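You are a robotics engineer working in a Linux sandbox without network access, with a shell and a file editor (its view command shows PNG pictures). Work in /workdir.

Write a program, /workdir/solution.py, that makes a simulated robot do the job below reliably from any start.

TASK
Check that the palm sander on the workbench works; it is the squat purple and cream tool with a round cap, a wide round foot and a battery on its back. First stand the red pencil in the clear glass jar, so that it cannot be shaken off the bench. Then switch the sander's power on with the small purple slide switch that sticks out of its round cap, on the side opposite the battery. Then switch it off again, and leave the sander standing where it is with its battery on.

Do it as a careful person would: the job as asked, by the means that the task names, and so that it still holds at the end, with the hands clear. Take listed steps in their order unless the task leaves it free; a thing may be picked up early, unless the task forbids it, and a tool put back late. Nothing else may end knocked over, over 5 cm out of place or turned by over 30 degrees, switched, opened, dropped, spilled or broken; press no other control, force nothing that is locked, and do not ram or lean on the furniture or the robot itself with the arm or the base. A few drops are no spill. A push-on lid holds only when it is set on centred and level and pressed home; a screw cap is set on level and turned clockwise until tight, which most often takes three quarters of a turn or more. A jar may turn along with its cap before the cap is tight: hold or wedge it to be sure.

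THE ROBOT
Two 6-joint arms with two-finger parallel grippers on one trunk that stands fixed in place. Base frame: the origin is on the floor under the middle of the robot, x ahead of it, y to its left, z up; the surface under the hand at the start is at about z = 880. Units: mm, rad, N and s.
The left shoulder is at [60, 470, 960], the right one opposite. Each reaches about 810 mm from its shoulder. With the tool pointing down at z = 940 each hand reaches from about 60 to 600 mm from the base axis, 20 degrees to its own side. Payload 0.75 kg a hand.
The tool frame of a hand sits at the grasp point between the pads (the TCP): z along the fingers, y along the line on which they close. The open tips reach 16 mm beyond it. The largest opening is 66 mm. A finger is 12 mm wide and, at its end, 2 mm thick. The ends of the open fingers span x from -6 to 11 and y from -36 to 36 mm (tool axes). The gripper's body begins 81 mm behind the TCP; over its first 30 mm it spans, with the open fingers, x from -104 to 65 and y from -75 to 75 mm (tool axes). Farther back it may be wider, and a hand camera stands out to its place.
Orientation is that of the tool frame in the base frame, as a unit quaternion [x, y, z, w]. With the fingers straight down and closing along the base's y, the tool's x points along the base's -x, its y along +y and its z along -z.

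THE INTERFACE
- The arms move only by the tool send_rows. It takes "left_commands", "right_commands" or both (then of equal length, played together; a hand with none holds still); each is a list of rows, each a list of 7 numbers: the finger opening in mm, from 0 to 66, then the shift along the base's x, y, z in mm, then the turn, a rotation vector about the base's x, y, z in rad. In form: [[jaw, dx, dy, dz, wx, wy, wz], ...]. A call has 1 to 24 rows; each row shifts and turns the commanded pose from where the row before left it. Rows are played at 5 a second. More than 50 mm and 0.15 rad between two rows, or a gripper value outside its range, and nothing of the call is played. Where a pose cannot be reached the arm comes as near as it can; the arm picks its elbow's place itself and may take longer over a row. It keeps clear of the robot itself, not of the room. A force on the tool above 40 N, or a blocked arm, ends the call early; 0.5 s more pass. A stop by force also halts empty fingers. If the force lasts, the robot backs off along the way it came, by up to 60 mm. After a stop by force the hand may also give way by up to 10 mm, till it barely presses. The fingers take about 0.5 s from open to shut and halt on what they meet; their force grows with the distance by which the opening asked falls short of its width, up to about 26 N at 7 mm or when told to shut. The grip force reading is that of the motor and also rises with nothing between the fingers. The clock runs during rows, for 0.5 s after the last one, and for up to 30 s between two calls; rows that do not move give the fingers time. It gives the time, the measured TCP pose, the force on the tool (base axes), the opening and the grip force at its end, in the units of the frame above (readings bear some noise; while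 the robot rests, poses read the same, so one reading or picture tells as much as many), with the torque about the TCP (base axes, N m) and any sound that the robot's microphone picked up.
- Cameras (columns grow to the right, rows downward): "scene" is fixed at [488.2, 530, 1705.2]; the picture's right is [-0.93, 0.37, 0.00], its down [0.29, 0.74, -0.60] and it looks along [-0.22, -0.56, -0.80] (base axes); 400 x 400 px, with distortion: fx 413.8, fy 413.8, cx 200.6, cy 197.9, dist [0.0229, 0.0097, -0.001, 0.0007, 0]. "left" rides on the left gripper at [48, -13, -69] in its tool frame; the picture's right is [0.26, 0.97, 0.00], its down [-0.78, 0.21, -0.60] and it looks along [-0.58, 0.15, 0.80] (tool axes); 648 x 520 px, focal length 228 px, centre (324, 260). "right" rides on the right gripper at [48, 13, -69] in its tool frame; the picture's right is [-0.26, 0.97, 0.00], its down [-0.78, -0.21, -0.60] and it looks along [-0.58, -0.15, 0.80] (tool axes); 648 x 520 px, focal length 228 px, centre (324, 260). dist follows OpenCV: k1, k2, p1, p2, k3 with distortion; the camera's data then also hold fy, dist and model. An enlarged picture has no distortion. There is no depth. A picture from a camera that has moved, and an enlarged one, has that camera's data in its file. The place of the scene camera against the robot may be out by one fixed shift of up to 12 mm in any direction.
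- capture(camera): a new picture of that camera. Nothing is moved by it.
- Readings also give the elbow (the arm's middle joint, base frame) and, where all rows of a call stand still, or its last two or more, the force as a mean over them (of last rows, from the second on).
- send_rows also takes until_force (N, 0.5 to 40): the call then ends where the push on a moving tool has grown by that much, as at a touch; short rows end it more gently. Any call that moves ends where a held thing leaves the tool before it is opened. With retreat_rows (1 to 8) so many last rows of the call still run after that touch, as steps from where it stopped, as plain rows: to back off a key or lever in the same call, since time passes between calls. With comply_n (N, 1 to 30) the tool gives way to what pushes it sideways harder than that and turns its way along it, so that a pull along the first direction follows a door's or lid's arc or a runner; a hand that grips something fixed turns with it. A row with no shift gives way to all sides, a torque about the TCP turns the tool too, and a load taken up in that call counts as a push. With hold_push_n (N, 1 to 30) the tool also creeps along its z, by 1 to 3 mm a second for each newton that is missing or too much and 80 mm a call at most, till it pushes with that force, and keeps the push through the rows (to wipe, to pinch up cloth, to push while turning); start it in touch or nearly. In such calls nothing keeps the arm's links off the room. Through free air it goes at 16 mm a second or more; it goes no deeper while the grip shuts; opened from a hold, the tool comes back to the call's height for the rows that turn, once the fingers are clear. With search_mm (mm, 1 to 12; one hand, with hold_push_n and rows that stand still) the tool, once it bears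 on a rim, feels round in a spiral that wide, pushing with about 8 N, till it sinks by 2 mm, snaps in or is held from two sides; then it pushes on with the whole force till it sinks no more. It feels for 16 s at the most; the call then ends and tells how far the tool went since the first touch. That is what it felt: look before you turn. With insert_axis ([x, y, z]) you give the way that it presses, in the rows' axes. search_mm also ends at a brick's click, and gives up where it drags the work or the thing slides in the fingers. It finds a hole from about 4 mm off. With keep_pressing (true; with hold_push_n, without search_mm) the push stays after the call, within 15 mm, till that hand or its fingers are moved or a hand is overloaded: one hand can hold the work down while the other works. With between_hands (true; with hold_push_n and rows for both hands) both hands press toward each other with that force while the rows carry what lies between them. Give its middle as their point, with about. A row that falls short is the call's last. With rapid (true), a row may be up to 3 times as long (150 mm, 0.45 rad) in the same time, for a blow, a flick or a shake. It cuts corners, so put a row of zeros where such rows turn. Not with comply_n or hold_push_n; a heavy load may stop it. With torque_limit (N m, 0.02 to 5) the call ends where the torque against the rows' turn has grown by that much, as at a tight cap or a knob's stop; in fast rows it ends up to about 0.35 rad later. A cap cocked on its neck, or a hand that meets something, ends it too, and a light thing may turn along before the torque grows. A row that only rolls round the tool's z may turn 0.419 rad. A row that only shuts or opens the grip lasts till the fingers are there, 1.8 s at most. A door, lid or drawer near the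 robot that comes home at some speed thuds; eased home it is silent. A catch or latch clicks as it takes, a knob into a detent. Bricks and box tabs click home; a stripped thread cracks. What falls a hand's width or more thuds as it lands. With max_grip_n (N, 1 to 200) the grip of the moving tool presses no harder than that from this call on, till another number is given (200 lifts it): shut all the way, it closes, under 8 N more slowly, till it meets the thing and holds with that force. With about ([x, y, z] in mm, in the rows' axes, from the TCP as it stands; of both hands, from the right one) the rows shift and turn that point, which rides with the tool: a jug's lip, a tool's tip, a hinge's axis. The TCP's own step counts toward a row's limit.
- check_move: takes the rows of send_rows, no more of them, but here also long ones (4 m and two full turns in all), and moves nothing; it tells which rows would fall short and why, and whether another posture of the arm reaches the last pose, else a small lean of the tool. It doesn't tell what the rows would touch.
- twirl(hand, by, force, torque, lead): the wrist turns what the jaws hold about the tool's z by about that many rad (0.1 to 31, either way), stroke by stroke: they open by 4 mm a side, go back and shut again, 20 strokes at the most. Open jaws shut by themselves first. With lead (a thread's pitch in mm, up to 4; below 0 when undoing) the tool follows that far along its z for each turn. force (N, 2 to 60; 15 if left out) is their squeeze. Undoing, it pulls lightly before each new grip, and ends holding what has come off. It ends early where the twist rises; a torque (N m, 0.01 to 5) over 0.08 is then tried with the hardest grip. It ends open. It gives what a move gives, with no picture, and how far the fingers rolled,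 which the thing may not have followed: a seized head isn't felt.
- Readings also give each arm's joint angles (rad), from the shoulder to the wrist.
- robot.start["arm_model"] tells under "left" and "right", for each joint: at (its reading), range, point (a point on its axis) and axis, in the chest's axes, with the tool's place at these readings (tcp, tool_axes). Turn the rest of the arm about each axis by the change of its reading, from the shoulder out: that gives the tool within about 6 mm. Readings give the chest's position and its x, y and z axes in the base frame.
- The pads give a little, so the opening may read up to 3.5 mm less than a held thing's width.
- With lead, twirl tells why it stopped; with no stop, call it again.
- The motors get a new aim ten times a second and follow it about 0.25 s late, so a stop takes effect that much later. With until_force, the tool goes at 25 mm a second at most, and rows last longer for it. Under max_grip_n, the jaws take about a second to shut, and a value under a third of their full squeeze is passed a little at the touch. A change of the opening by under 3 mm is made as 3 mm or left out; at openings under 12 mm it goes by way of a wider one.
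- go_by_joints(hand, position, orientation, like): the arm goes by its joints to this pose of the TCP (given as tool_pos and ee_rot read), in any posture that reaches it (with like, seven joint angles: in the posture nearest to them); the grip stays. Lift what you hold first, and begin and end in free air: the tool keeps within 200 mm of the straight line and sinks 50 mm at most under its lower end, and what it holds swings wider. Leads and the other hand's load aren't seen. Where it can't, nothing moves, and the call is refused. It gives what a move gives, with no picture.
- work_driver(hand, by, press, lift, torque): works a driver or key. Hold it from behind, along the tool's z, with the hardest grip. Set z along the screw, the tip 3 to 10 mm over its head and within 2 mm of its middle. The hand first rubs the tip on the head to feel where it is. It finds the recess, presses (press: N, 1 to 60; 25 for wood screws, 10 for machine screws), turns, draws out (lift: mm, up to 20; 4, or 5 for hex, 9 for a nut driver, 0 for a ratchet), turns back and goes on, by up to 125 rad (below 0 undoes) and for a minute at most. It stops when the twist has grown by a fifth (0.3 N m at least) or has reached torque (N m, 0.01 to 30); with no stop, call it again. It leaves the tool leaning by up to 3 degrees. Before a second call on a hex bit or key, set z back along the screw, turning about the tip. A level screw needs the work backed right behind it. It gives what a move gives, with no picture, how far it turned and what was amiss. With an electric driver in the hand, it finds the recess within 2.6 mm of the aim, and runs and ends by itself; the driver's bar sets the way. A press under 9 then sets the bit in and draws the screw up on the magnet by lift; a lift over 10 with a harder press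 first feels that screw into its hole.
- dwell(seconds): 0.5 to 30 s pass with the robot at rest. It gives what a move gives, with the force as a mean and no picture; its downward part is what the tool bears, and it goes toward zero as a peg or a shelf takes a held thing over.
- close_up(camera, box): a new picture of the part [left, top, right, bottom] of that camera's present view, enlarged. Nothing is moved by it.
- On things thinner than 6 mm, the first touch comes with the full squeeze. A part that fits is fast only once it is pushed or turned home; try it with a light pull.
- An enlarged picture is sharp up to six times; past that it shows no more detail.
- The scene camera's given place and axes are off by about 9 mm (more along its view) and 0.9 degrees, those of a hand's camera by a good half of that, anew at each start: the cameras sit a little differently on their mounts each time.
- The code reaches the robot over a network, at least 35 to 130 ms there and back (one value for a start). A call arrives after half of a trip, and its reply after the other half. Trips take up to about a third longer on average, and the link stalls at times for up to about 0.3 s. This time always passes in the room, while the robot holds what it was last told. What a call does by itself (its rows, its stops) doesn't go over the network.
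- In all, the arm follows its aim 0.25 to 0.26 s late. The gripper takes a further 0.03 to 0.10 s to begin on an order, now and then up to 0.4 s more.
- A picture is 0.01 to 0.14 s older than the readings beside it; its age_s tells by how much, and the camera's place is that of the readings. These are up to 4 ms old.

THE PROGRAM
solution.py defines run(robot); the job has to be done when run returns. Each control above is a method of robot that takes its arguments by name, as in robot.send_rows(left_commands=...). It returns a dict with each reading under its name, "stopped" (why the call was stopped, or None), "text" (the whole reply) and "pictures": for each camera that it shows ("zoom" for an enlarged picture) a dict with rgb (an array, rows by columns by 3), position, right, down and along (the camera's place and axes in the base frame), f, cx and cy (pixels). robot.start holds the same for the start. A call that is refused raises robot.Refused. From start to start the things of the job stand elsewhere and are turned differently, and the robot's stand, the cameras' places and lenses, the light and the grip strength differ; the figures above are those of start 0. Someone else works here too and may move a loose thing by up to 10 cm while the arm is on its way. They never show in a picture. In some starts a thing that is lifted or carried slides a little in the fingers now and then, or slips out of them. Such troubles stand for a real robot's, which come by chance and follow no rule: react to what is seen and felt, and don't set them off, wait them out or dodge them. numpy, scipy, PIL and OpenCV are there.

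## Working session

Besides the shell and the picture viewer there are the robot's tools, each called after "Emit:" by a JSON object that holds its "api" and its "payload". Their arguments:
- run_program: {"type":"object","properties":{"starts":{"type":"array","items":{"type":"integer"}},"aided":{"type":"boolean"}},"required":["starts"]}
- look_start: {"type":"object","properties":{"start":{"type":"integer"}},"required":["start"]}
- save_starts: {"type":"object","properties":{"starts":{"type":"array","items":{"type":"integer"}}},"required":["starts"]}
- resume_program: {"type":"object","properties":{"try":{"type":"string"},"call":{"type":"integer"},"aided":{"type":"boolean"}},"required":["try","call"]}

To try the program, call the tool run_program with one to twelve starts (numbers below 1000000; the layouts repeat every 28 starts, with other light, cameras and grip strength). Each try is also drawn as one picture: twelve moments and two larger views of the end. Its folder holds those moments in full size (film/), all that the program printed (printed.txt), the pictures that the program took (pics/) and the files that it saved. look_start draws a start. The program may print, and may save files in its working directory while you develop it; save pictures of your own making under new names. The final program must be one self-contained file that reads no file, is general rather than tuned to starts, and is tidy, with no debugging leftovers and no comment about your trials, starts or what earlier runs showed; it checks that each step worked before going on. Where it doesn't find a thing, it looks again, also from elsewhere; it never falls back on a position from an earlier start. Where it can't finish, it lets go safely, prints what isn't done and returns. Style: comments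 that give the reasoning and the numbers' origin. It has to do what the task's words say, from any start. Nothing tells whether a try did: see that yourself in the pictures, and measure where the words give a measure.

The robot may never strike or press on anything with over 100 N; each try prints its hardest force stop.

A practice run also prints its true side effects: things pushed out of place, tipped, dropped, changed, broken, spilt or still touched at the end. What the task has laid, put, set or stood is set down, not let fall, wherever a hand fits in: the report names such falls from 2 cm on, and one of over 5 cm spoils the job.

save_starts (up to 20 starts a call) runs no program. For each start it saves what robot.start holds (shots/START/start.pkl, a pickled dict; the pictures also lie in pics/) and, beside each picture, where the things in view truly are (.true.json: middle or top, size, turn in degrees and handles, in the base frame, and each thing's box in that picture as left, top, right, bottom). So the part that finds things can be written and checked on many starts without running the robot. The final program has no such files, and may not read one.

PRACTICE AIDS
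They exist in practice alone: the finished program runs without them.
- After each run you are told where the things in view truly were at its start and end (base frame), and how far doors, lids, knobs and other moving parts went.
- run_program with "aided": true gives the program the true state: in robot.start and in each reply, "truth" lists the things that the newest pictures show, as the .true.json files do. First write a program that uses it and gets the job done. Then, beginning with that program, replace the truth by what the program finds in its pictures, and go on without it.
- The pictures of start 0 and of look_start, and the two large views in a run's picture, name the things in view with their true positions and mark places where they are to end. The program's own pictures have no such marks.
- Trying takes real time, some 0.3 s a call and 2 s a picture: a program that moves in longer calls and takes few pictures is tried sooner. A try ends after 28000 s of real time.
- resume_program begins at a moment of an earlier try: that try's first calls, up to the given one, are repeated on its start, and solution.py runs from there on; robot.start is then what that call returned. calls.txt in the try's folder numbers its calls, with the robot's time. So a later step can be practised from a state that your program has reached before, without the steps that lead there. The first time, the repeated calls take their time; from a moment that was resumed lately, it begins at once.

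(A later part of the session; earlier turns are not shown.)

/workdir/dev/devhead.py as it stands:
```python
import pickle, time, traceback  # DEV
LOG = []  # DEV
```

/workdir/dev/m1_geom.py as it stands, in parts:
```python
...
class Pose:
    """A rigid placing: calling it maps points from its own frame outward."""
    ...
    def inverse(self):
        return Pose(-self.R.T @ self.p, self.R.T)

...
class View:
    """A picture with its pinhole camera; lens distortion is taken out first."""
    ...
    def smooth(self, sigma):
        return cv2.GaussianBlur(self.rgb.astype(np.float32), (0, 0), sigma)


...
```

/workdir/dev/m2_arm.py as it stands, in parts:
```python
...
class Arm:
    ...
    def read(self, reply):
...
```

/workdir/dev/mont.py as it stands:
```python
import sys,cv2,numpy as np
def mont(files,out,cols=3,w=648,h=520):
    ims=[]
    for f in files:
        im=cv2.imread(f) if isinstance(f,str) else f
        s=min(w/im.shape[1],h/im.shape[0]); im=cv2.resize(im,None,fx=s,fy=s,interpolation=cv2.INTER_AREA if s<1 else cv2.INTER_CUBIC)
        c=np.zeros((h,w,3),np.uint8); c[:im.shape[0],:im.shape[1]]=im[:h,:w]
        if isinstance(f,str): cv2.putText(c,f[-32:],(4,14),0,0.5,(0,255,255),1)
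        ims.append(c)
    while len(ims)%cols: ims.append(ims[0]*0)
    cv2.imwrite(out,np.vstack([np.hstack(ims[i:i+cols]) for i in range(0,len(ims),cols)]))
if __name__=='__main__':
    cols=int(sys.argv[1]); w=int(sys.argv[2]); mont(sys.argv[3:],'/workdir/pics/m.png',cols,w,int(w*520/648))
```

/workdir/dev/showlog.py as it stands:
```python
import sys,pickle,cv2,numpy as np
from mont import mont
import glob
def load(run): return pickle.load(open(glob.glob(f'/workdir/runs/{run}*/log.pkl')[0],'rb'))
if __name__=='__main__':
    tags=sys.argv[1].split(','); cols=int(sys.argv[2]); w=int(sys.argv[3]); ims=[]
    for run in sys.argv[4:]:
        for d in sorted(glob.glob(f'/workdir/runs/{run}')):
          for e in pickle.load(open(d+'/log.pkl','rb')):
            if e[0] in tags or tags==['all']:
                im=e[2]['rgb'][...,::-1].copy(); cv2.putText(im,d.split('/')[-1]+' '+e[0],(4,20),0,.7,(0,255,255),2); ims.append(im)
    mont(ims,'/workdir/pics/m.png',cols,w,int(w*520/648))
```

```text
truly, parts that move: sander switch slides from 0 (shut) to 9 (open) mm: 0 at the start, 0 to 0 on the way, 0 at the end; third cleat screw slides from 0 (shut) to 8 (open) mm: 8 at the start, 8 to 8 on the way, 8 at the end; fourth cleat screw slides from 0 (shut) to 8 (open) mm: 8 at the start, 8 to 8 on the way, 8 at the end; second cleat screw slides from 0 (shut) to 8 (open) mm: 8 at the start, 8 to 8 on the way, 8 at the end; first cleat screw slides from 0 (shut) to 8 (open) mm: 8 at the start, 8 to 8 on the way, 8 at the end; left workbench drawer slides from 0 (shut) to 380 (open) mm: 0 at the start, 0 to 0 on the way, 0 at the end; purple driver bit turns from 0 (shut) to 360 (open) degrees: -0 at the start, -0 to -0 on the way, -0 at the end; middle workbench drawer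 slides from 0 (shut) to 380 (open) mm: 0 at the start, 0 to 0 on the way, 0 at the end
863047), np.float64(0.0), np.float64(-1.3089969389957472))
transit lift 0 11
   settle left [ 1.7  2.7 -0.6] 0.9 [ 19. -16.  12. -15. -24.  10.] [9.6, 0.7, 4.8]
   settle left [-0.6  0.9 -0.9] 0.5 [ 21. -19.  14. -13. -33.  10.] [12.0, 2.1, 8.9]
back 57.5 [('pencil', [357.0, 376.0, 1085.0], 110.0, 87), ('glass brush jar', [389.0, 267.0, 934.0], -89.0, 0), ('palm sander', [402.0, -30.0, 951.0], -90.0, 0)] tool [ 364.3  358.  1148.8] open 5.5 [12.0, 2.1, 8.9] None []
   settle left [-0.8  0.3 -7.1] 1.5 [ 19. -21.   2.  -2. -29.  -3.] [4.9, 2.5, 4.9]
   settle left [-1.9 -1.   3.3] 0.8 [ 16. -14.   3.  -3. -29.   2.] [0.4, -1.3, -7.2]
   settle left [-0.3  0.1 -0.5] 0.3 [ 16. -13.   2.  -3. -29.  -1.] [-1.0, -2.1, 3.3]
above 61.6 [('pencil', [382.0, 252.0, 1085.0], -121.0, 93), ('glass brush jar', [389.0, 267.0, 934.0], -89.0, 0), ('palm sander', [402.0, -30.0, 951.0], -90.0, 0)] tool [ 386.2  276.4 1155.3] open 5.5 [-1.0, -2.1, 3.3] None []
half 63.4 [('pencil', [378.0, 251.0, 1023.0], -121.0, 93), ('glass brush jar', [389.0, 267.0, 934.0], -89.0, 0), ('palm sander', [402.0, -30.0, 951.0], -90.0, 0)] tool [ 385.6  276.6 1092.5] open 5.5 [1.7, 0.4, 6.4] None []
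in 65.1 [('pencil', [378.0, 251.0, 970.0], -120.0, 93), ('glass brush jar', [389.0, 267.0, 934.0], -89.0, 0), ('palm sander', [402.0, -30.0, 951.0], -90.0, 0)] tool [ 387.3  278.1 1037.7] open 5.5 [4.4, 0.8, 6.0] None []
floor 67.0 [('pencil', [378.0, 251.0, 970.0], -122.0, 93), ('glass brush jar', [389.0, 267.0, 934.0], -89.0, 0), ('palm sander', [402.0, -30.0, 951.0], -90.0, 0)] tool [ 387.5  277.8 1037.6] open 5.5 [0.1, 1.2, 6.3] None []
[1.  1.5 7.8]
open 68.5 [('pencil', [382.0, 280.0, 963.0], -102.0, 98), ('glass brush jar', [389.0, 267.0, 934.0], -89.0, 0), ('palm sander', [402.0, -30.0, 951.0], -90.0, 0)] tool [ 387.5  277.8 1036.1] open 40.3 [1.1, -0.1, 4.9] None []
away 72.1 [('pencil', [381.0, 277.0, 961.0], -92.0, 97), ('glass brush jar', [389.0, 267.0, 934.0], -89.0, 0), ('palm sander', [402.0, -30.0, 951.0], -90.0, 0)] tool [ 372.8  336.9 1178.5] open 40.3 [0.2, 0.0, -8.0] None []
transit lift 0 20
   settle left [-0.7 -4.3 -0.9] 0.8 [  8. -21.   4.  -2. -29.   6.] [1.9, -2.0, 6.0]
   settle left [-0.3 -0.4  1.5] 0.4 [  5. -19.   7.  -0. -28.   6.] [-0.3, -1.9, -8.5]
end 79.0 [('pencil', [381.0, 277.0, 961.0], -92.0, 97), ('glass brush jar', [389.0, 267.0, 934.0], -89.0, 0), ('palm sander', [402.0, -30.0, 951.0], -90.0, 0)] tool [ 341.7  266.6 1181.9] open 65.9 [-0.3, -1.9, -8.5] None []

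start 105: the program ran to its end; ended at 73 s after 78 calls; force stops 0; side effects: none; picture: runs/010_start105/film.png
truly, at the start (base frame, mm): pencil middle [320.0, 228.0, 884.0], turned 59.0 degrees; glass brush jar middle [455.0, 350.0, 934.0], turned -137.0 degrees; sander switch middle [446.0, 25.0, 1002.0], slid to 0.0 (shut 0.0, open 9.0); four amp hour battery middle [450.0, 145.0, 972.0], turned -90.0 degrees; palm sander middle [452.0, 70.0, 951.0], turned -90.0 degrees; medium sanding disc middle [450.0, 70.0, 881.0], turned -90.0 degrees; steel parts dish middle [625.0, -485.0, 901.0], turned -90.0 degrees; sanding block middle [610.0, -357.0, 895.0], turned -6.0 degrees; pine cleat middle [592.0, 310.0, 894.0], turned -90.0 degrees
truly, at the end (base frame, mm): pencil middle [458.0, 370.0, 968.0], turned -111.0 degrees; glass brush jar middle [455.0, 350.0, 934.0], turned -137.0 degrees; sander switch middle [446.0, 25.0, 1002.0], slid to 0.0 (shut 0.0, open 9.0); four amp hour battery middle [450.0, 145.0, 972.0], turned -90.0 degrees; second cleat screw middle [592.0, 336.0, 909.0], slid to 8.0 (shut 0.0, open 8.0); third cleat screw middle [592.0, 284.0, 909.0], slid to 8.0 (shut 0.0, open 8.0); first cleat screw middle [592.0, 388.0, 909.0], slid to 8.0 (shut 0.0, open 8.0); fourth cleat screw middle [592.0, 232.0, 909.0], slid to 8.0 (shut 0.0, open 8.0); pine cleat middle [592.0, 310.0, 894.0], turned -90.0 degrees; palm sander middle [452.0, 70.0, 951.0], turned -90.0 degrees; medium sanding disc middle [450.0, 70.0, 881.0], turned -90.0 degrees; coarse sanding disc middle [630.0, 515.0, 881.0], turned -95.0 degrees; four amp hour battery middle [679.0, 138.0, 917.0], turned -90.0 degrees; steel parts dish middle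 [625.0, -485.0, 901.0], turned -90.0 degrees; sanding block middle [610.0, -357.0, 895.0], turned -6.0 degrees; fine sanding disc middle [730.0, 410.0, 881.0], turned -70.0 degrees
truly, parts that move: sander switch slides from 0 (shut) to 9 (open) mm: 0 at the start, 0 to 0 on the way, 0 at the end; purple driver bit turns from 0 (shut) to 360 (open) degrees: -0 at the start, -0 to -0 on the way, -0 at the end; middle workbench drawer slides from 0 (shut) to 380 (open) mm: 0 at the start, 0 to 0 on the way, 0 at the end; purple driver trigger slides from 0 (shut) to 8 (open) mm: -0 at the start, -0 to -0 on the way, -0 at the end; purple driver direction switch slides from -4 (shut) to 4 (open) mm: -4 at the start, -4 to -4 on the way, -4 at the end; left workbench drawer slides from 0 (shut) to 380 (open) mm: 0 at the start, 0 to 0 on the way, 0 at the end; first cleat screw slides from 0 (shut) to 8 (open) mm: 8 at the start, 8 to 8 on the way, 8 at the end; second cleat screw slides from 0 (shut) to 8 (open) mm: 8 at the start, 8 to 8 on the way, 8 at the end
.9  0.2  2.3] 0.3 [ 11. -20.  10. -11. -24.  -1.] [-14.9, -1.3, -10.3]
back 47.1 [('pencil', [420.0, 464.0, 1095.0], 110.0, 58), ('glass brush jar', [455.0, 350.0, 934.0], -137.0, 0), ('palm sander', [452.0, 70.0, 951.0], -90.0, 0)] tool [ 429.   440.3 1152. ] open 5.5 [-14.9, -1.3, -10.3] None []
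   settle left [ 0.4 -1.3 -8.8] 1.3 [  5. -30.  -1.  -1. -21.  -2.] [7.9, 3.2, 5.7]
   settle left [-1.7 -0.2  4.3] 0.5 [  7. -21.  -1.  -6. -22.  -2.] [0.9, -1.0, -8.2]
   settle left [-0.7 -0.4  3.8] 0.9 [  6. -12.  -1.  -6. -17.   2.] [-6.0, -0.1, 0.5]
   settle left [-0.2  0.9 -1.5] 0.4 [  9. -14.  -2.  -6. -21.   0.] [0.9, -1.3, 5.8]
above 53.0 [('pencil', [453.0, 349.0, 1093.0], -155.0, 92), ('glass brush jar', [455.0, 350.0, 934.0], -137.0, 0), ('palm sander', [452.0, 70.0, 951.0], -90.0, 0)] tool [ 452.3  360.2 1154.3] open 5.5 [0.9, -1.3, 5.8] None []
half 55.2 [('pencil', [452.0, 348.0, 1030.0], -159.0, 91), ('glass brush jar', [455.0, 350.0, 934.0], -137.0, 0), ('palm sander', [452.0, 70.0, 951.0], -90.0, 0)] tool [ 451.6  358.5 1091.5] open 5.5 [1.1, 1.4, 6.5] None []
in 57.2 [('pencil', [454.0, 351.0, 977.0], -169.0, 91), ('glass brush jar', [455.0, 350.0, 934.0], -137.0, 0), ('palm sander', [452.0, 70.0, 951.0], -90.0, 0)] tool [ 452.8  360.1 1039.5] open 5.5 [1.1, 1.3, 5.5] None []
floor 59.4 [('pencil', [454.0, 351.0, 970.0], -167.0, 91), ('glass brush jar', [455.0, 350.0, 934.0], -137.0, 0), ('palm sander', [452.0, 70.0, 951.0], -90.0, 0)] tool [ 453.2  360.2 1032.4] open 5.5 [2.1, 2.5, 7.2] None []
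[0.7 0.9 2.6]
open 61.0 [('pencil', [464.0, 353.0, 969.0], -167.0, 92), ('glass brush jar', [455.0, 350.0, 934.0], -137.0, 0), ('palm sander', [452.0, 70.0, 951.0], -90.0, 0)] tool [ 453.3  360.  1030.6] open 40.6 [1.9, 0.9, 5.9] None []
away 65.0 [('pencil', [458.0, 370.0, 968.0], -111.0, 103), ('glass brush jar', [455.0, 350.0, 934.0], -137.0, 0), ('palm sander', [452.0, 70.0, 951.0], -90.0, 0)] tool [ 438.4  416.9 1169.7] open 40.6 [0.7, -0.2, -9.2] None []
transit lift 0 17
   settle left [-1.  -0.7  4.9] 0.2 [  0. -26.  23.   0. -36.  -0.] [8.7, -6.3, 7.9]
   settle left [ 1.4 -0.5 -3.1] 0.4 [  3. -31.  19.  -5. -32.   1.] [16.5, -9.5, 15.2]
   settle left [-0.2 -0.8 -0.8] 0.2 [ -0. -32.  17.  -3. -31.   2.] [1.4, 0.8, -8.9]
end 72.8 [('pencil', [458.0, 370.0, 968.0], -111.0, 103), ('glass brush jar', [455.0, 350.0, 934.0], -137.0, 0), ('palm sander', [452.0, 70.0, 951.0], -90.0, 0)] tool [ 414.1  325.7 1179.6] open 65.9 [1.4, 0.8, -8.9] None []

start 106: the program ran to its end; ended at 66 s after 64 calls; force stops 0; side effects: none; picture: runs/010_start106/film.png
truly, at the start (base frame, mm): pencil middle [359.0, 186.0, 884.0], turned -126.0 degrees; glass brush jar middle [499.0, 91.0, 934.0], turned 96.0 degrees; sander switch middle [446.0, -125.0, 1002.0], slid to 0.0 (shut 0.0, open 9.0); four amp hour battery middle [450.0, -5.0, 972.0], turned -90.0 degrees; palm sander middle [452.0, -80.0, 951.0], turned -90.0 degrees; medium sanding disc middle [450.0, -80.0, 881.0], turned -90.0 degrees; purple driver bit middle [605.0, -184.0, 909.0], turned to -0.0 degrees (shut 0.0, open 360.0); fourth cleat screw middle [592.0, 82.0, 909.0], slid to 8.0 (shut 0.0, open 8.0); third cleat screw middle [592.0, 134.0, 909.0], slid to 8.0 (shut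 0.0, open 8.0); pine cleat middle [592.0, 160.0, 894.0], turned -90.0 degrees; purple driver trigger middle [661.0, -136.0, 911.0], slid to -0.0 (shut 0.0, open 8.0)
truly, at the end (base frame, mm): pencil middle [486.0, 76.0, 968.0], turned 52.0 degrees; glass brush jar middle [499.0, 91.0, 934.0], turned 96.0 degrees; sander switch middle [446.0, -125.0, 1002.0], slid to 0.0 (shut 0.0, open 9.0); four amp hour battery middle [450.0, -5.0, 972.0], turned -90.0 degrees; palm sander middle [452.0, -80.0, 951.0], turned -90.0 degrees; third cleat screw middle [592.0, 134.0, 909.0], slid to 8.0 (shut 0.0, open 8.0); second cleat screw middle [592.0, 186.0, 909.0], slid to 8.0 (shut 0.0, open 8.0); fourth cleat screw middle [592.0, 82.0, 909.0], slid to 8.0 (shut 0.0, open 8.0); pine cleat middle [592.0, 160.0, 894.0], turned -90.0 degrees; first cleat screw middle [592.0, 238.0, 909.0], slid to 8.0 (shut 0.0, open 8.0); medium sanding disc middle [450.0, -80.0, 881.0], turned -90.0 degrees; four amp hour battery middle [679.0, -12.0, 917.0], turned -90.0 degrees; coarse sanding disc middle [630.0, 365.0, 881.0], turned -95.0 degrees; purple driver bit middle [605.0, -184.0, 909.0], turned to -0.0 degrees (shut 0.0, open 360.0); pencilled plywood panel middle [630.0, -350.0, 889.0], turned -92.0 degrees; five amp hour battery middle [763.0, 99.0, 906.0], turned 93.0 degrees
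truly, parts that move: sander switch slides from 0 (shut) to 9 (open) mm: 0 at the start, 0 to 0 on the way, 0 at the end; purple driver bit turns from 0 (shut) to 360 (open) degrees: -0 at the start, -0 to -0 on the way, -0 at the end; fourth cleat screw slides from 0 (shut) to 8 (open) mm: 8 at the start, 8 to 8 on the way, 8 at the end; third cleat screw slides from 0 (shut) to 8 (open) mm: 8 at the start, 8 to 8 on the way, 8 at the end; purple driver trigger slides from 0 (shut) to 8 (open) mm: -0 at the start, -0 to -0 on the way, -0 at the end; left workbench drawer slides from 0 (shut) to 380 (open) mm: 0 at the start, 0 to 0 on the way, 0 at the end; middle workbench drawer slides from 0 (shut) to 380 (open) mm: 0 at the start, 0 to 0 on the way, 0 at the end; second cleat screw slides from 0 (shut) to 8 (open) mm: 8 at the start, 8 to 8 on the way, 8 at the end
5262529373425759), np.float64(0.0), np.float64(-1.3089969389957472))
transit lift 0 20
   settle left [ 1.1 -0.1 -0.3] 1.9 [ 12. -22.  14. -22. -29.   0.] [18.9, -8.6, 12.4]
   settle left [ 2.1  0.3 -3.2] 0.5 [ 15. -34.  25. -23. -37.   5.] [24.0, -10.3, 14.2]
   settle left [-0.4 -0.1 -1.1] 0.2 [ 14. -34.  22. -21. -37.   7.] [22.4, -10.4, 13.7]
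back 43.7 [('pencil', [470.0, 205.0, 1094.0], 101.0, 53), ('glass brush jar', [499.0, 91.0, 934.0], 96.0, 0), ('palm sander', [452.0, -80.0, 951.0], -90.0, 0)] tool [ 474.5  181.  1148.6] open 6.1 [22.4, -10.4, 13.7] None []
   settle left [-1.9 -0.3 -7.2] 1.0 [  9. -31.   4.  -8. -30.   0.] [11.4, -4.2, 7.9]
   settle left [ 0.3  0.2 -0.4] 0.5 [  7. -27.  -3.  -6. -19.  -2.] [-11.2, 3.0, -7.6]
above 46.9 [('pencil', [499.0, 88.0, 1094.0], 52.0, 88), ('glass brush jar', [499.0, 91.0, 934.0], 96.0, 0), ('palm sander', [452.0, -80.0, 951.0], -90.0, 0)] tool [ 496.8  100.5 1155.4] open 6.1 [-11.2, 3.0, -7.6] None []
half 48.8 [('pencil', [496.0, 90.0, 1042.0], 37.0, 89), ('glass brush jar', [499.0, 91.0, 934.0], 96.0, 0), ('palm sander', [452.0, -80.0, 951.0], -90.0, 0)] tool [ 494.   103.4 1102.4] open 6.1 [2.7, -1.3, 7.5] None []
in 50.8 [('pencil', [496.0, 87.0, 978.0], 52.0, 88), ('glass brush jar', [499.0, 91.0, 934.0], 96.0, 0), ('palm sander', [452.0, -80.0, 951.0], -90.0, 0)] tool [ 495.1  100.  1038.5] open 6.1 [3.9, -0.1, 5.9] None []
floor 52.8 [('pencil', [496.0, 87.0, 970.0], 56.0, 88), ('glass brush jar', [499.0, 91.0, 934.0], 96.0, 0), ('palm sander', [452.0, -80.0, 951.0], -90.0, 0)] tool [ 495.    99.9 1030.5] open 6.1 [3.6, 0.2, 7.2] None []
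[-1.5 -0.4  0.7]
open 54.3 [('pencil', [486.0, 76.0, 968.0], 52.0, 83), ('glass brush jar', [499.0, 91.0, 934.0], 96.0, 0), ('palm sander', [452.0, -80.0, 951.0], -90.0, 0)] tool [ 494.9   99.8 1028.2] open 40.3 [-0.9, 1.9, 3.8] None []
away 58.1 [('pencil', [486.0, 76.0, 968.0], 52.0, 83), ('glass brush jar', [499.0, 91.0, 934.0], 96.0, 0), ('palm sander', [452.0, -80.0, 951.0], -90.0, 0)] tool [ 483.2  155.6 1165.4] open 40.3 [-0.9, -0.5, -8.9] None []
transit lift 0 24
   settle left [-1.8 -1.2  5.8] 1.1 [ -2. -26.  19.   8. -40.  -1.] [12.4, -16.4, 12.4]
   settle left [-0.1  0.3  1.3] 0.3 [ -4. -26.  21.  13. -41.  -4.] [9.4, -10.9, 10.4]
end 65.7 [('pencil', [486.0, 76.0, 968.0], 52.0, 83), ('glass brush jar', [499.0, 91.0, 934.0], 96.0, 0), ('palm sander', [452.0, -80.0, 951.0], -90.0, 0)] tool [ 410.2  142.5 1162. ] open 66.1 [9.4, -10.9, 10.4] None []

start 107: the program ran to its end; ended at 72 s after 68 calls; force stops 0; side effects: none; picture: runs/010_start107/film.png
truly, at the start (base frame, mm): pencil middle [391.0, 72.0, 884.0], turned -121.0 degrees; glass brush jar middle [388.0, 242.0, 934.0], turned -107.0 degrees; sander switch middle [395.0, -125.0, 1002.0], slid to 0.0 (shut 0.0, open 9.0); four amp hour battery middle [400.0, -5.0, 972.0], turned -90.0 degrees; palm sander middle [402.0, -80.0, 951.0], turned -90.0 degrees; medium sanding disc middle [400.0, -80.0, 881.0], turned -90.0 degrees; purple driver bit middle [555.0, -184.0, 909.0], turned to -0.0 degrees (shut 0.0, open 360.0); coarse sanding disc middle [580.0, 365.0, 881.0], turned -95.0 degrees; thick pine board middle [590.0, 590.0, 897.0], turned -87.0 degrees; purple driver trigger middle [611.0, -136.0, 911.0], slid to -0.0 (shut 0.0, open 8.0)
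truly, at the end (base frame, mm): pencil middle [377.0, 115.0, 884.0], turned -78.0 degrees; glass brush jar middle [388.0, 242.0, 934.0], turned -106.0 degrees; sander switch middle [395.0, -125.0, 1002.0], slid to 0.0 (shut 0.0, open 9.0); four amp hour battery middle [400.0, -5.0, 972.0], turned -90.0 degrees; second cleat screw middle [542.0, 186.0, 909.0], slid to 8.0 (shut 0.0, open 8.0); third cleat screw middle [542.0, 134.0, 909.0], slid to 8.0 (shut 0.0, open 8.0); pine cleat middle [542.0, 160.0, 894.0], turned -90.0 degrees; palm sander middle [402.0, -80.0, 951.0], turned -90.0 degrees; fourth cleat screw middle [542.0, 82.0, 909.0], slid to 8.0 (shut 0.0, open 8.0); purple driver bit middle [555.0, -184.0, 909.0], turned to -0.0 degrees (shut 0.0, open 360.0); medium sanding disc middle [400.0, -80.0, 881.0], turned -90.0 degrees; pencilled plywood panel middle [580.0, -350.0, 889.0], turned -92.0 degrees; coarse sanding disc middle [580.0, 365.0, 881.0], turned -95.0 degrees; sanding block middle [560.0, -507.0, 895.0], turned -6.0 degrees
truly, parts that move: sander switch slides from 0 (shut) to 9 (open) mm: 0 at the start, 0 to 0 on the way, 0 at the end; purple driver bit turns from 0 (shut) to 360 (open) degrees: -0 at the start, -0 to -0 on the way, -0 at the end; purple driver trigger slides from 0 (shut) to 8 (open) mm: -0 at the start, -0 to -0 on the way, -0 at the end; second cleat screw slides from 0 (shut) to 8 (open) mm: 8 at the start, 8 to 8 on the way, 8 at the end; third cleat screw slides from 0 (shut) to 8 (open) mm: 8 at the start, 8 to 8 on the way, 8 at the end; fourth cleat screw slides from 0 (shut) to 8 (open) mm: 8 at the start, 8 to 8 on the way, 8 at the end; middle workbench drawer slides from 0 (shut) to 380 (open) mm: 0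 at the start, 0 to 0 on the way, 0 at the end; left workbench drawer slides from 0 (shut) to 380 (open) mm: 0 at the start, 0 to 0 on the way, 0 at the end
9] None []
insert (np.float64(16.91738046966226), np.float64(0.5095421271580873), np.float64(0.0), np.float64(-1.5707963267948966))
transit lift 0 27
   settle left [-3.1  1.   7.2] 1.5 [  2.  -9. -11.  -7.  -3.  -4.] [1.8, 1.2, 5.9]
   settle left [1.1 0.5 2.3] 0.5 [  5.  -8.  -5. -11.  -3.  -3.] [-11.5, 1.6, -8.8]
back 49.0 [('pencil', [387.0, 357.0, 1098.0], 93.0, 62), ('glass brush jar', [388.0, 242.0, 934.0], -107.0, 0), ('palm sander', [402.0, -80.0, 951.0], -90.0, 0)] tool [ 389.1  335.8 1152. ] open 5.3 [-11.5, 1.6, -8.8] None []
   settle left [-0.9 -3.3 -5.2] 0.7 [ -5. -12. -11.  -3.   7.   1.] [1.3, -0.6, 3.8]
   settle left [-0.2  1.4  1.4] 0.3 [ -1. -12.  -9.  -5.  -1.   3.] [1.0, -2.0, -7.1]
above 52.9 [('pencil', [389.0, 223.0, 1112.0], -93.0, 114), ('glass brush jar', [388.0, 242.0, 934.0], -107.0, 0), ('palm sander', [402.0, -80.0, 951.0], -90.0, 0)] tool [ 387.8  255.1 1153.4] open 5.3 [1.0, -2.0, -7.1] None []
half 55.0 [('pencil', [389.0, 220.0, 1046.0], -93.0, 114), ('glass brush jar', [388.0, 242.0, 934.0], -107.0, 0), ('palm sander', [402.0, -80.0, 951.0], -90.0, 0)] tool [ 386.3  252.2 1088.2] open 5.3 [2.0, 1.5, 4.5] None []
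in 56.8 [('pencil', [392.0, 218.0, 997.0], -92.0, 118), ('glass brush jar', [388.0, 246.0, 936.0], -106.0, 5), ('palm sander', [402.0, -80.0, 951.0], -90.0, 0)] tool [ 387.6  254.1 1036.7] open 5.3 [2.6, -0.6, 6.3] None []
floor 58.8 [('pencil', [393.0, 218.0, 992.0], -92.0, 118), ('glass brush jar', [389.0, 249.0, 937.0], -106.0, 7), ('palm sander', [402.0, -80.0, 951.0], -90.0, 0)] tool [ 387.9  254.1 1031. ] open 5.3 [1.7, -1.9, 6.6] None []
[-0.1  0.4  5. ]
open 60.6 [('pencil', [378.0, 115.0, 884.0], -78.0, 163), ('glass brush jar', [388.0, 242.0, 934.0], -106.0, 0), ('palm sander', [402.0, -80.0, 951.0], -90.0, 0)] tool [ 387.7  254.1 1030.7] open 40.3 [0.0, 0.3, -0.7] None []
away 64.4 [('pencil', [377.0, 115.0, 884.0], -78.0, 162), ('glass brush jar', [388.0, 242.0, 934.0], -106.0, 0), ('palm sander', [402.0, -80.0, 951.0], -90.0, 0)] tool [ 391.2  316.1 1170.9] open 40.3 [4.5, -1.0, -4.9] None []
transit lift 0 20
   settle left [-2.7 -0.5  1.6] 0.4 [  2. -21.   8.  -7. -18.  -1.] [3.8, -2.4, 7.8]
   settle left [-0.4 -0.2  0.2] 0.2 [ -1. -21.   9.  -4. -20.  -1.] [2.6, -4.6, 8.1]
end 71.4 [('pencil', [377.0, 115.0, 884.0], -78.0, 162), ('glass brush jar', [388.0, 242.0, 934.0], -106.0, 0), ('palm sander', [402.0, -80.0, 951.0], -90.0, 0)] tool [ 340.6  241.8 1180.6] open 66.0 [2.6, -4.6, 8.1] None []
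```

```bash
cd /workdir/dev; cat > inhand.py <<'E'
exec(''.join(open(f).read() for f in('devhead.py','m1_geom.py')))
import glob,sys
np.set_printoptions(precision=0,suppress=True,linewidth=200)
for d in sorted(glob.glob('/workdir/runs/'+sys.argv[1])):
    print(d[-12:],[l.strip() for l in open(d+'/printed.txt') if l.startswith(('pick','pressed'))])
    for tag,side,pic,r,T in pickle.load(open(d+'/log.pkl','rb')):
        if tag in('survey','hover150','hover70','shut','lift','back','above','half','in'):
            P=Pose(r['left_tool_pos'],Rotation.from_quat(r['left_ee_rot']).as_matrix()); p=T['pencil']
            print('  ',tag,P.inverse()(p['centre']) if tag[:3] not in('sur','hov') else p['centre'][:2],r['left_opening'],end='')
    print()
E
python3 inhand.py '010*'; grep -v settle ../runs/010_start104/printed.txt | cut -c1-200 | head -30; python3 -c "
import pickle
L=pickle.load(open('../runs/010_start103/log.pkl','rb')); print([e[4]['pencil'] for e in L if e[0]=='above'])"
```

```text
010_start100 ['pick 135 25.0 [371.8 241.7 893.6] 68.0853620033597', 'pick 135 25.0 [404.8 308.5 893.6] 115.82900591169307', 'pressed [-0.1 -1.6  2.6] [1.4, 0.4, 5.7]']
   survey [361.0, 186.0] 66.0   hover150 [361.0, 186.0] 30.0   hover70 [393.0, 253.0] 30.0   hover150 [393.0, 253.0] 30.0   hover70 [393.0, 253.0] 30.0   shut [45. -5. 34.] 6.0   lift [46. -4. 34.] 6.0   back [38. -2. 35.] 6.0   above [39.  0. 32.] 6.0   half [40.  2. 32.] 6.0   in [42.  3. 32.] 6.0
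010_start101 ['pick 135 25.0 [400.9 279.6 893.6] 96.84067549902748', 'pressed [0.5 1.1 0.8] [2.5, -0.8, 6.4]']
   survey [370.0, 232.0] 66.0   hover150 [370.0, 232.0] 29.9   hover70 [370.0, 232.0] 29.9   shut [ 48. -10.  34.] 5.5   lift [ 50. -11.  35.] 5.5   back [33. -3. 36.] 5.5   above [34.  6. 32.] 5.5   half [38.  9. 31.] 5.5   in [42. 11. 30.] 5.5
010_start102 ['pick 145 25.0 [342.2 257.  893.6] 28.554280418761262', 'pressed [ 0.1 -2.8  6.3] [2.8, -1.5, 6.9]']
   survey [315.0, 196.0] 65.9   hover150 [315.0, 196.0] 30.0   hover70 [315.0, 196.0] 30.0   shut [52.  2. 41.] 5.9   lift [51.  3. 41.] 5.9   back [53.  3. 41.] 5.9   above [54.  2. 41.] 5.9   half [54.  1. 41.] 5.9   in [55.  2. 41.] 5.9
010_start103 ['pick 145 5.0 [493.  236.1 895.7] 3.166603008964752', 'pressed [1.7 1.6 1.9] [3.9, -1.6, 9.4]']
   survey [442.0, 199.0] 66.0   hover150 [442.0, 199.0] 30.1   hover70 [442.0, 199.0] 30.1   shut [65. -1. 19.] 6.2   lift [64. -1. 19.] 6.2   back [69.  0. 22.] 5.3   above [81. -9. 24.] 5.3   half [ 81. -12.  21.] 5.3   in [ 80. -15.  16.] 5.3
010_start104 ['pick 135 25.0 [242.3 166.9 893.6] 69.3096108094989', 'pick 135 25.0 [269.3 257.9 893.6] 34.336566808679336', 'pressed [-0.5  0.9  4.2] [0.1, -2.2, 6.6]', 'pick 135 25.0 [277.1 255.  893.6] 28.282236879168305', 'pressed [-1.   0.6  3. ] [1.0, -2.1, 6.9]']
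   survey [269.0, 217.0] 65.9   hover150 [269.0, 217.0] 30.0   hover70 [269.0, 217.0] 30.0   hover150 [296.0, 308.0] 30.0   hover70 [296.0, 308.0] 30.0   shut [45.  8. 36.] 0.0   lift [32.  5. 69.] 0.0   hover150 [302.0, 306.0] 30.0   hover70 [302.0, 306.0] 30.0   shut [48. 10. 35.] 5.5   lift [48.  8. 34.] 5.5   back [48. -2. 46.] 5.5   above [ 54. -10.  50.] 5.5   half [ 53. -14.  50.] 5.5   in [ 51. -16.  50.] 5.5
010_start105 ['pick 135 25.0 [290.8 179.3 893.6] 56.24714777202526', 'pick 135 25.0 [304.2  81.9 893.6] 43.73938815127546', 'pressed [-0.8 -1.3  3.7] [2.1, -8.2, 11.4]']
   survey [320.0, 228.0] 65.9   hover150 [320.0, 228.0] 30.0   hover70 [320.0, 228.0] 30.0   hover150 [336.0, 129.0] 30.0   hover70 [336.0, 129.0] 30.0   shut [47. -5. 37.] 6.2   lift [47. -4. 37.] 6.2   back [50. -3. 37.] 5.5   above [51. -2. 36.] 5.5   half [51. -2. 35.] 5.5   in [52. -1. 35.] 5.5
010_start106 ['pick 135 25.0 [392.4 231.9 893.6] 68.43622609218212', 'pressed [-0.8  0.8  4.5] [2.2, 0.2, 8.7]']
   survey [359.0, 186.0] 66.1   hover150 [359.0, 186.0] 30.0   hover70 [359.0, 186.0] 30.0   shut [46.  4. 37.] 6.1   lift [46.  4. 37.] 6.1   back [48.  2. 35.] 6.1   above [50. -1. 37.] 6.1   half [49. -2. 37.] 6.1   in [49. -2. 37.] 6.1
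010_start107 ['pick 135 5.0 [418.3 117.5 895.7] 19.61881226070384', 'pressed [-1.8 -0.9  0.4] [2.5, -1.0, 6.9]']
   survey [391.0, 72.0] 66.0   hover150 [391.0, 72.0] 30.1   hover70 [391.0, 72.0] 30.1   shut [50. -0. 16.] 6.2   lift [50. -0. 18.] 5.9   back [45. -2. 36.] 5.3   above [39.  1. 35.] 5.3   half [39.  3. 36.] 5.3   in [37.  4. 39.] 5.3
transit lift 0 27
survey 11.3 [('pencil', [269.0, 217.0, 884.0], 62.0, 0), ('glass brush jar', [389.0, 267.0, 934.0], -89.0, 0), ('palm sander', [402.0, -30.0, 951.0], -90.0, 0)] tool [ 321.3  160.5 1182.9] open 25.2 [
pick 135 25.0 [242.3 166.9 893.6] 69.3096108094989
transit lift 0 12
hover150 16.4 [('pencil', [269.0, 217.0, 884.0], 62.0, 0), ('glass brush jar', [389.0, 267.0, 934.0], -89.0, 0), ('palm sander', [402.0, -30.0, 951.0], -90.0, 0)] tool [ 241.9  167.3 1043.8] open 30.0
hover70 18.9 [('pencil', [269.0, 217.0, 884.0], 62.0, 0), ('glass brush jar', [389.0, 267.0, 934.0], -89.0, 0), ('palm sander', [402.0, -30.0, 951.0], -90.0, 0)] tool [242.9 166.  963.3] open 30.0 [-4
hover20 21.3 [('pencil', [296.0, 308.0, 884.0], 62.0, 0), ('glass brush jar', [389.0, 267.0, 934.0], -89.0, 0), ('palm sander', [402.0, -30.0, 951.0], -90.0, 0)] tool [242.3 167.  913.4] open 30.0 [-3
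pick 135 25.0 [269.3 257.9 893.6] 34.336566808679336
transit lift 0 3
hover150 25.3 [('pencil', [296.0, 308.0, 884.0], 62.0, 0), ('glass brush jar', [389.0, 267.0, 934.0], -89.0, 0), ('palm sander', [402.0, -30.0, 951.0], -90.0, 0)] tool [ 270.2  259.3 1044.9] open 30.0
hover70 27.9 [('pencil', [296.0, 308.0, 884.0], 62.0, 0), ('glass brush jar', [389.0, 267.0, 934.0], -89.0, 0), ('palm sander', [402.0, -30.0, 951.0], -90.0, 0)] tool [270.3 257.2 963.9] open 30.0 [-5
hover20 30.1 [('pencil', [296.0, 308.0, 884.0], 62.0, 0), ('glass brush jar', [389.0, 267.0, 934.0], -89.0, 0), ('palm sander', [402.0, -30.0, 951.0], -90.0, 0)] tool [268.3 257.5 913.8] open 30.0 [-4
low [-0.5  0.8  6.6]
pressed [-0.5  0.9  4.2] [0.1, -2.2, 6.6]
shut 34.4 [('pencil', [303.0, 305.0, 884.0], 64.0, 73), ('glass brush jar', [389.0, 267.0, 934.0], -89.0, 0), ('palm sander', [402.0, -30.0, 951.0], -90.0, 0)] tool [269.1 259.3 897.8] open 0.0 [-1.4,
lift 36.3 [('pencil', [302.0, 306.0, 884.0], 64.0, 54), ('glass brush jar', [389.0, 267.0, 934.0], -89.0, 0), ('palm sander', [402.0, -30.0, 951.0], -90.0, 0)] tool [270.6 256.7 932.7] open 0.0 [0.1, 
missed 38.0 [('pencil', [302.0, 306.0, 884.0], 64.0, 54), ('glass brush jar', [389.0, 267.0, 934.0], -89.0, 0), ('palm sander', [402.0, -30.0, 951.0], -90.0, 0)] tool [ 270.1  257.7 1043.5] open 30.0 
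pick 135 25.0 [277.1 255.  893.6] 28.282236879168305
transit lift 0 1
hover150 39.8 [('pencil', [302.0, 306.0, 884.0], 64.0, 54), ('glass brush jar', [389.0, 267.0, 934.0], -89.0, 0), ('palm sander', [402.0, -30.0, 951.0], -90.0, 0)] tool [ 277.2  254.6 1044.1] open 30.
hover70 42.2 [('pencil', [302.0, 306.0, 884.0], 64.0, 54), ('glass brush jar', [389.0, 267.0, 934.0], -89.0, 0), ('palm sander', [402.0, -30.0, 951.0], -90.0, 0)] tool [278.3 254.4 963.6] open 30.0 [-
hover20 44.5 [('pencil', [302.0, 306.0, 884.0], 64.0, 54), ('glass brush jar', [389.0, 267.0, 934.0], -89.0, 0), ('palm sander', [402.0, -30.0, 951.0], -90.0, 0)] tool [278.1 254.3 913.6] open 30.0 [-
low [-1.   1.   6.7]
pressed [-1.   0.6  3. ] [1.0, -2.1, 6.9]
shut 48.8 [('pencil', [310.0, 304.0, 885.0], 66.0, 80), ('glass brush jar', [389.0, 267.0, 934.0], -89.0, 0), ('palm sander', [402.0, -30.0, 951.0], -90.0, 0)] tool [275.9 255.9 896. ] open 5.5 [2.2, 
lift 50.7 [('pencil', [311.0, 302.0, 922.0], 66.0, 80), ('glass brush jar', [389.0, 267.0, 934.0], -89.0, 0), ('palm sander', [402.0, -30.0, 951.0], -90.0, 0)] tool [278.1 253.4 932.9] open 5.5 [-1.2,
up 52.4 [('pencil', [309.0, 305.0, 1033.0], 68.0, 79), ('glass brush jar', [389.0, 267.0, 934.0], -89.0, 0), ('palm sander', [402.0, -30.0, 951.0], -90.0, 0)] tool [ 278.   254.7 1043.1] open 5.5 [0.3
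insert (np.float64(16.998471383644738), np.float64(0.6177278373863047), np.float64(0.0), np.float64(-1.3089969389957472))
transit lift 0 11
back 57.5 [('pencil', [357.0, 376.0, 1085.0], 110.0, 87), ('glass brush jar', [389.0, 267.0, 934.0], -89.0, 0), ('palm sander', [402.0, -30.0, 951.0], -90.0, 0)] tool [ 364.3  358.  1148.8] open 5.5 [
[{'name': 'pencil', 'centre': [473.0, 356.0, 1078.0], 'size': [172.0, 8.0, 8.0], 'yaw': -74.0, 'tilt': 86, 'foot_top_z': [992.0, 1165.0]}]
```

```bash
cd /workdir/dev; python3 showlog.py survey,shut,back,above,in 5 390 010_start10[0347]
```

```text
(no output)
```

View /workdir/pics/m.png

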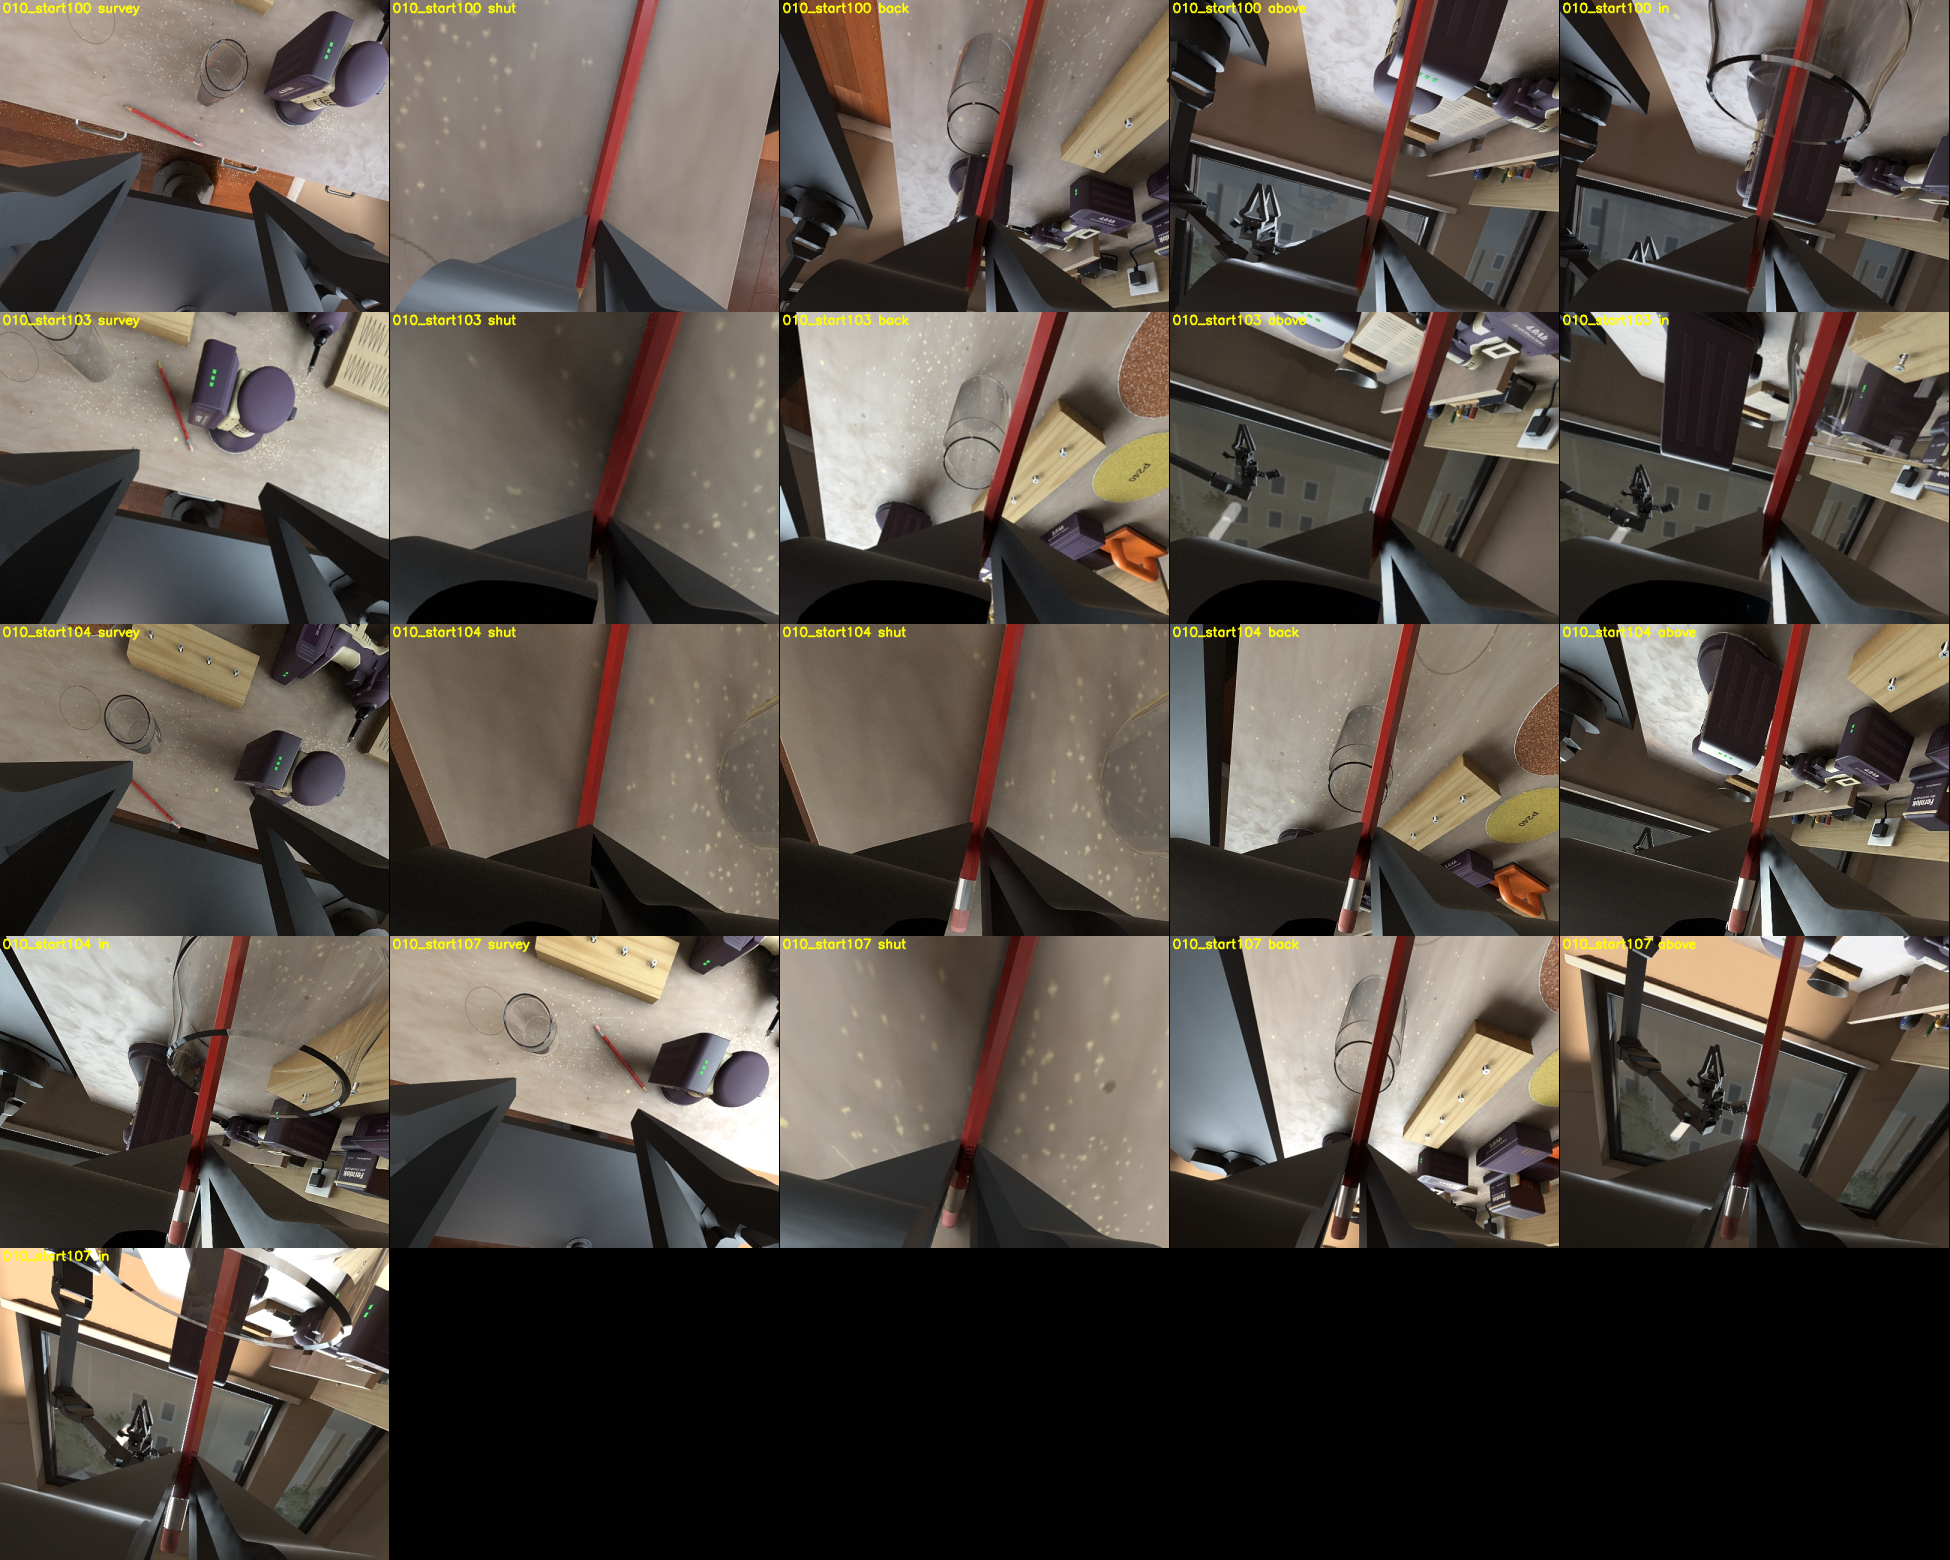

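```bash
cd /workdir/dev; cat > t_col.py <<'E'
exec(''.join(open(f).read() for f in('devhead.py','m1_geom.py')))
import glob,json
from mont import mont
ims=[]
def logs(v): return np.log(v.smooth(0.8)+6)
def feats(v):
    r,g,b=np.moveaxis(logs(v),-1,0)
    red=np.minimum(r-g,r-b)-np.maximum(g-b,0)
    pur=np.minimum(r-g,b-g)
    return red,pur,(r+b)/2-g
for d in sorted(glob.glob('/workdir/runs/010*')):
    for e in pickle.load(open(d+'/log.pkl','rb')):
        if e[0]=='survey':
            v=View(e[2]); red,pur,mag=feats(v)
            ims.append(np.clip(np.dstack([mag*700,pur*700,red*250]),0,255).astype(np.uint8)); ims.append(v.rgb[...,::-1])
mont(ims,'../pics/m.png',4,480,385)
E
python3 t_col.py
```

```text
(no output)
```

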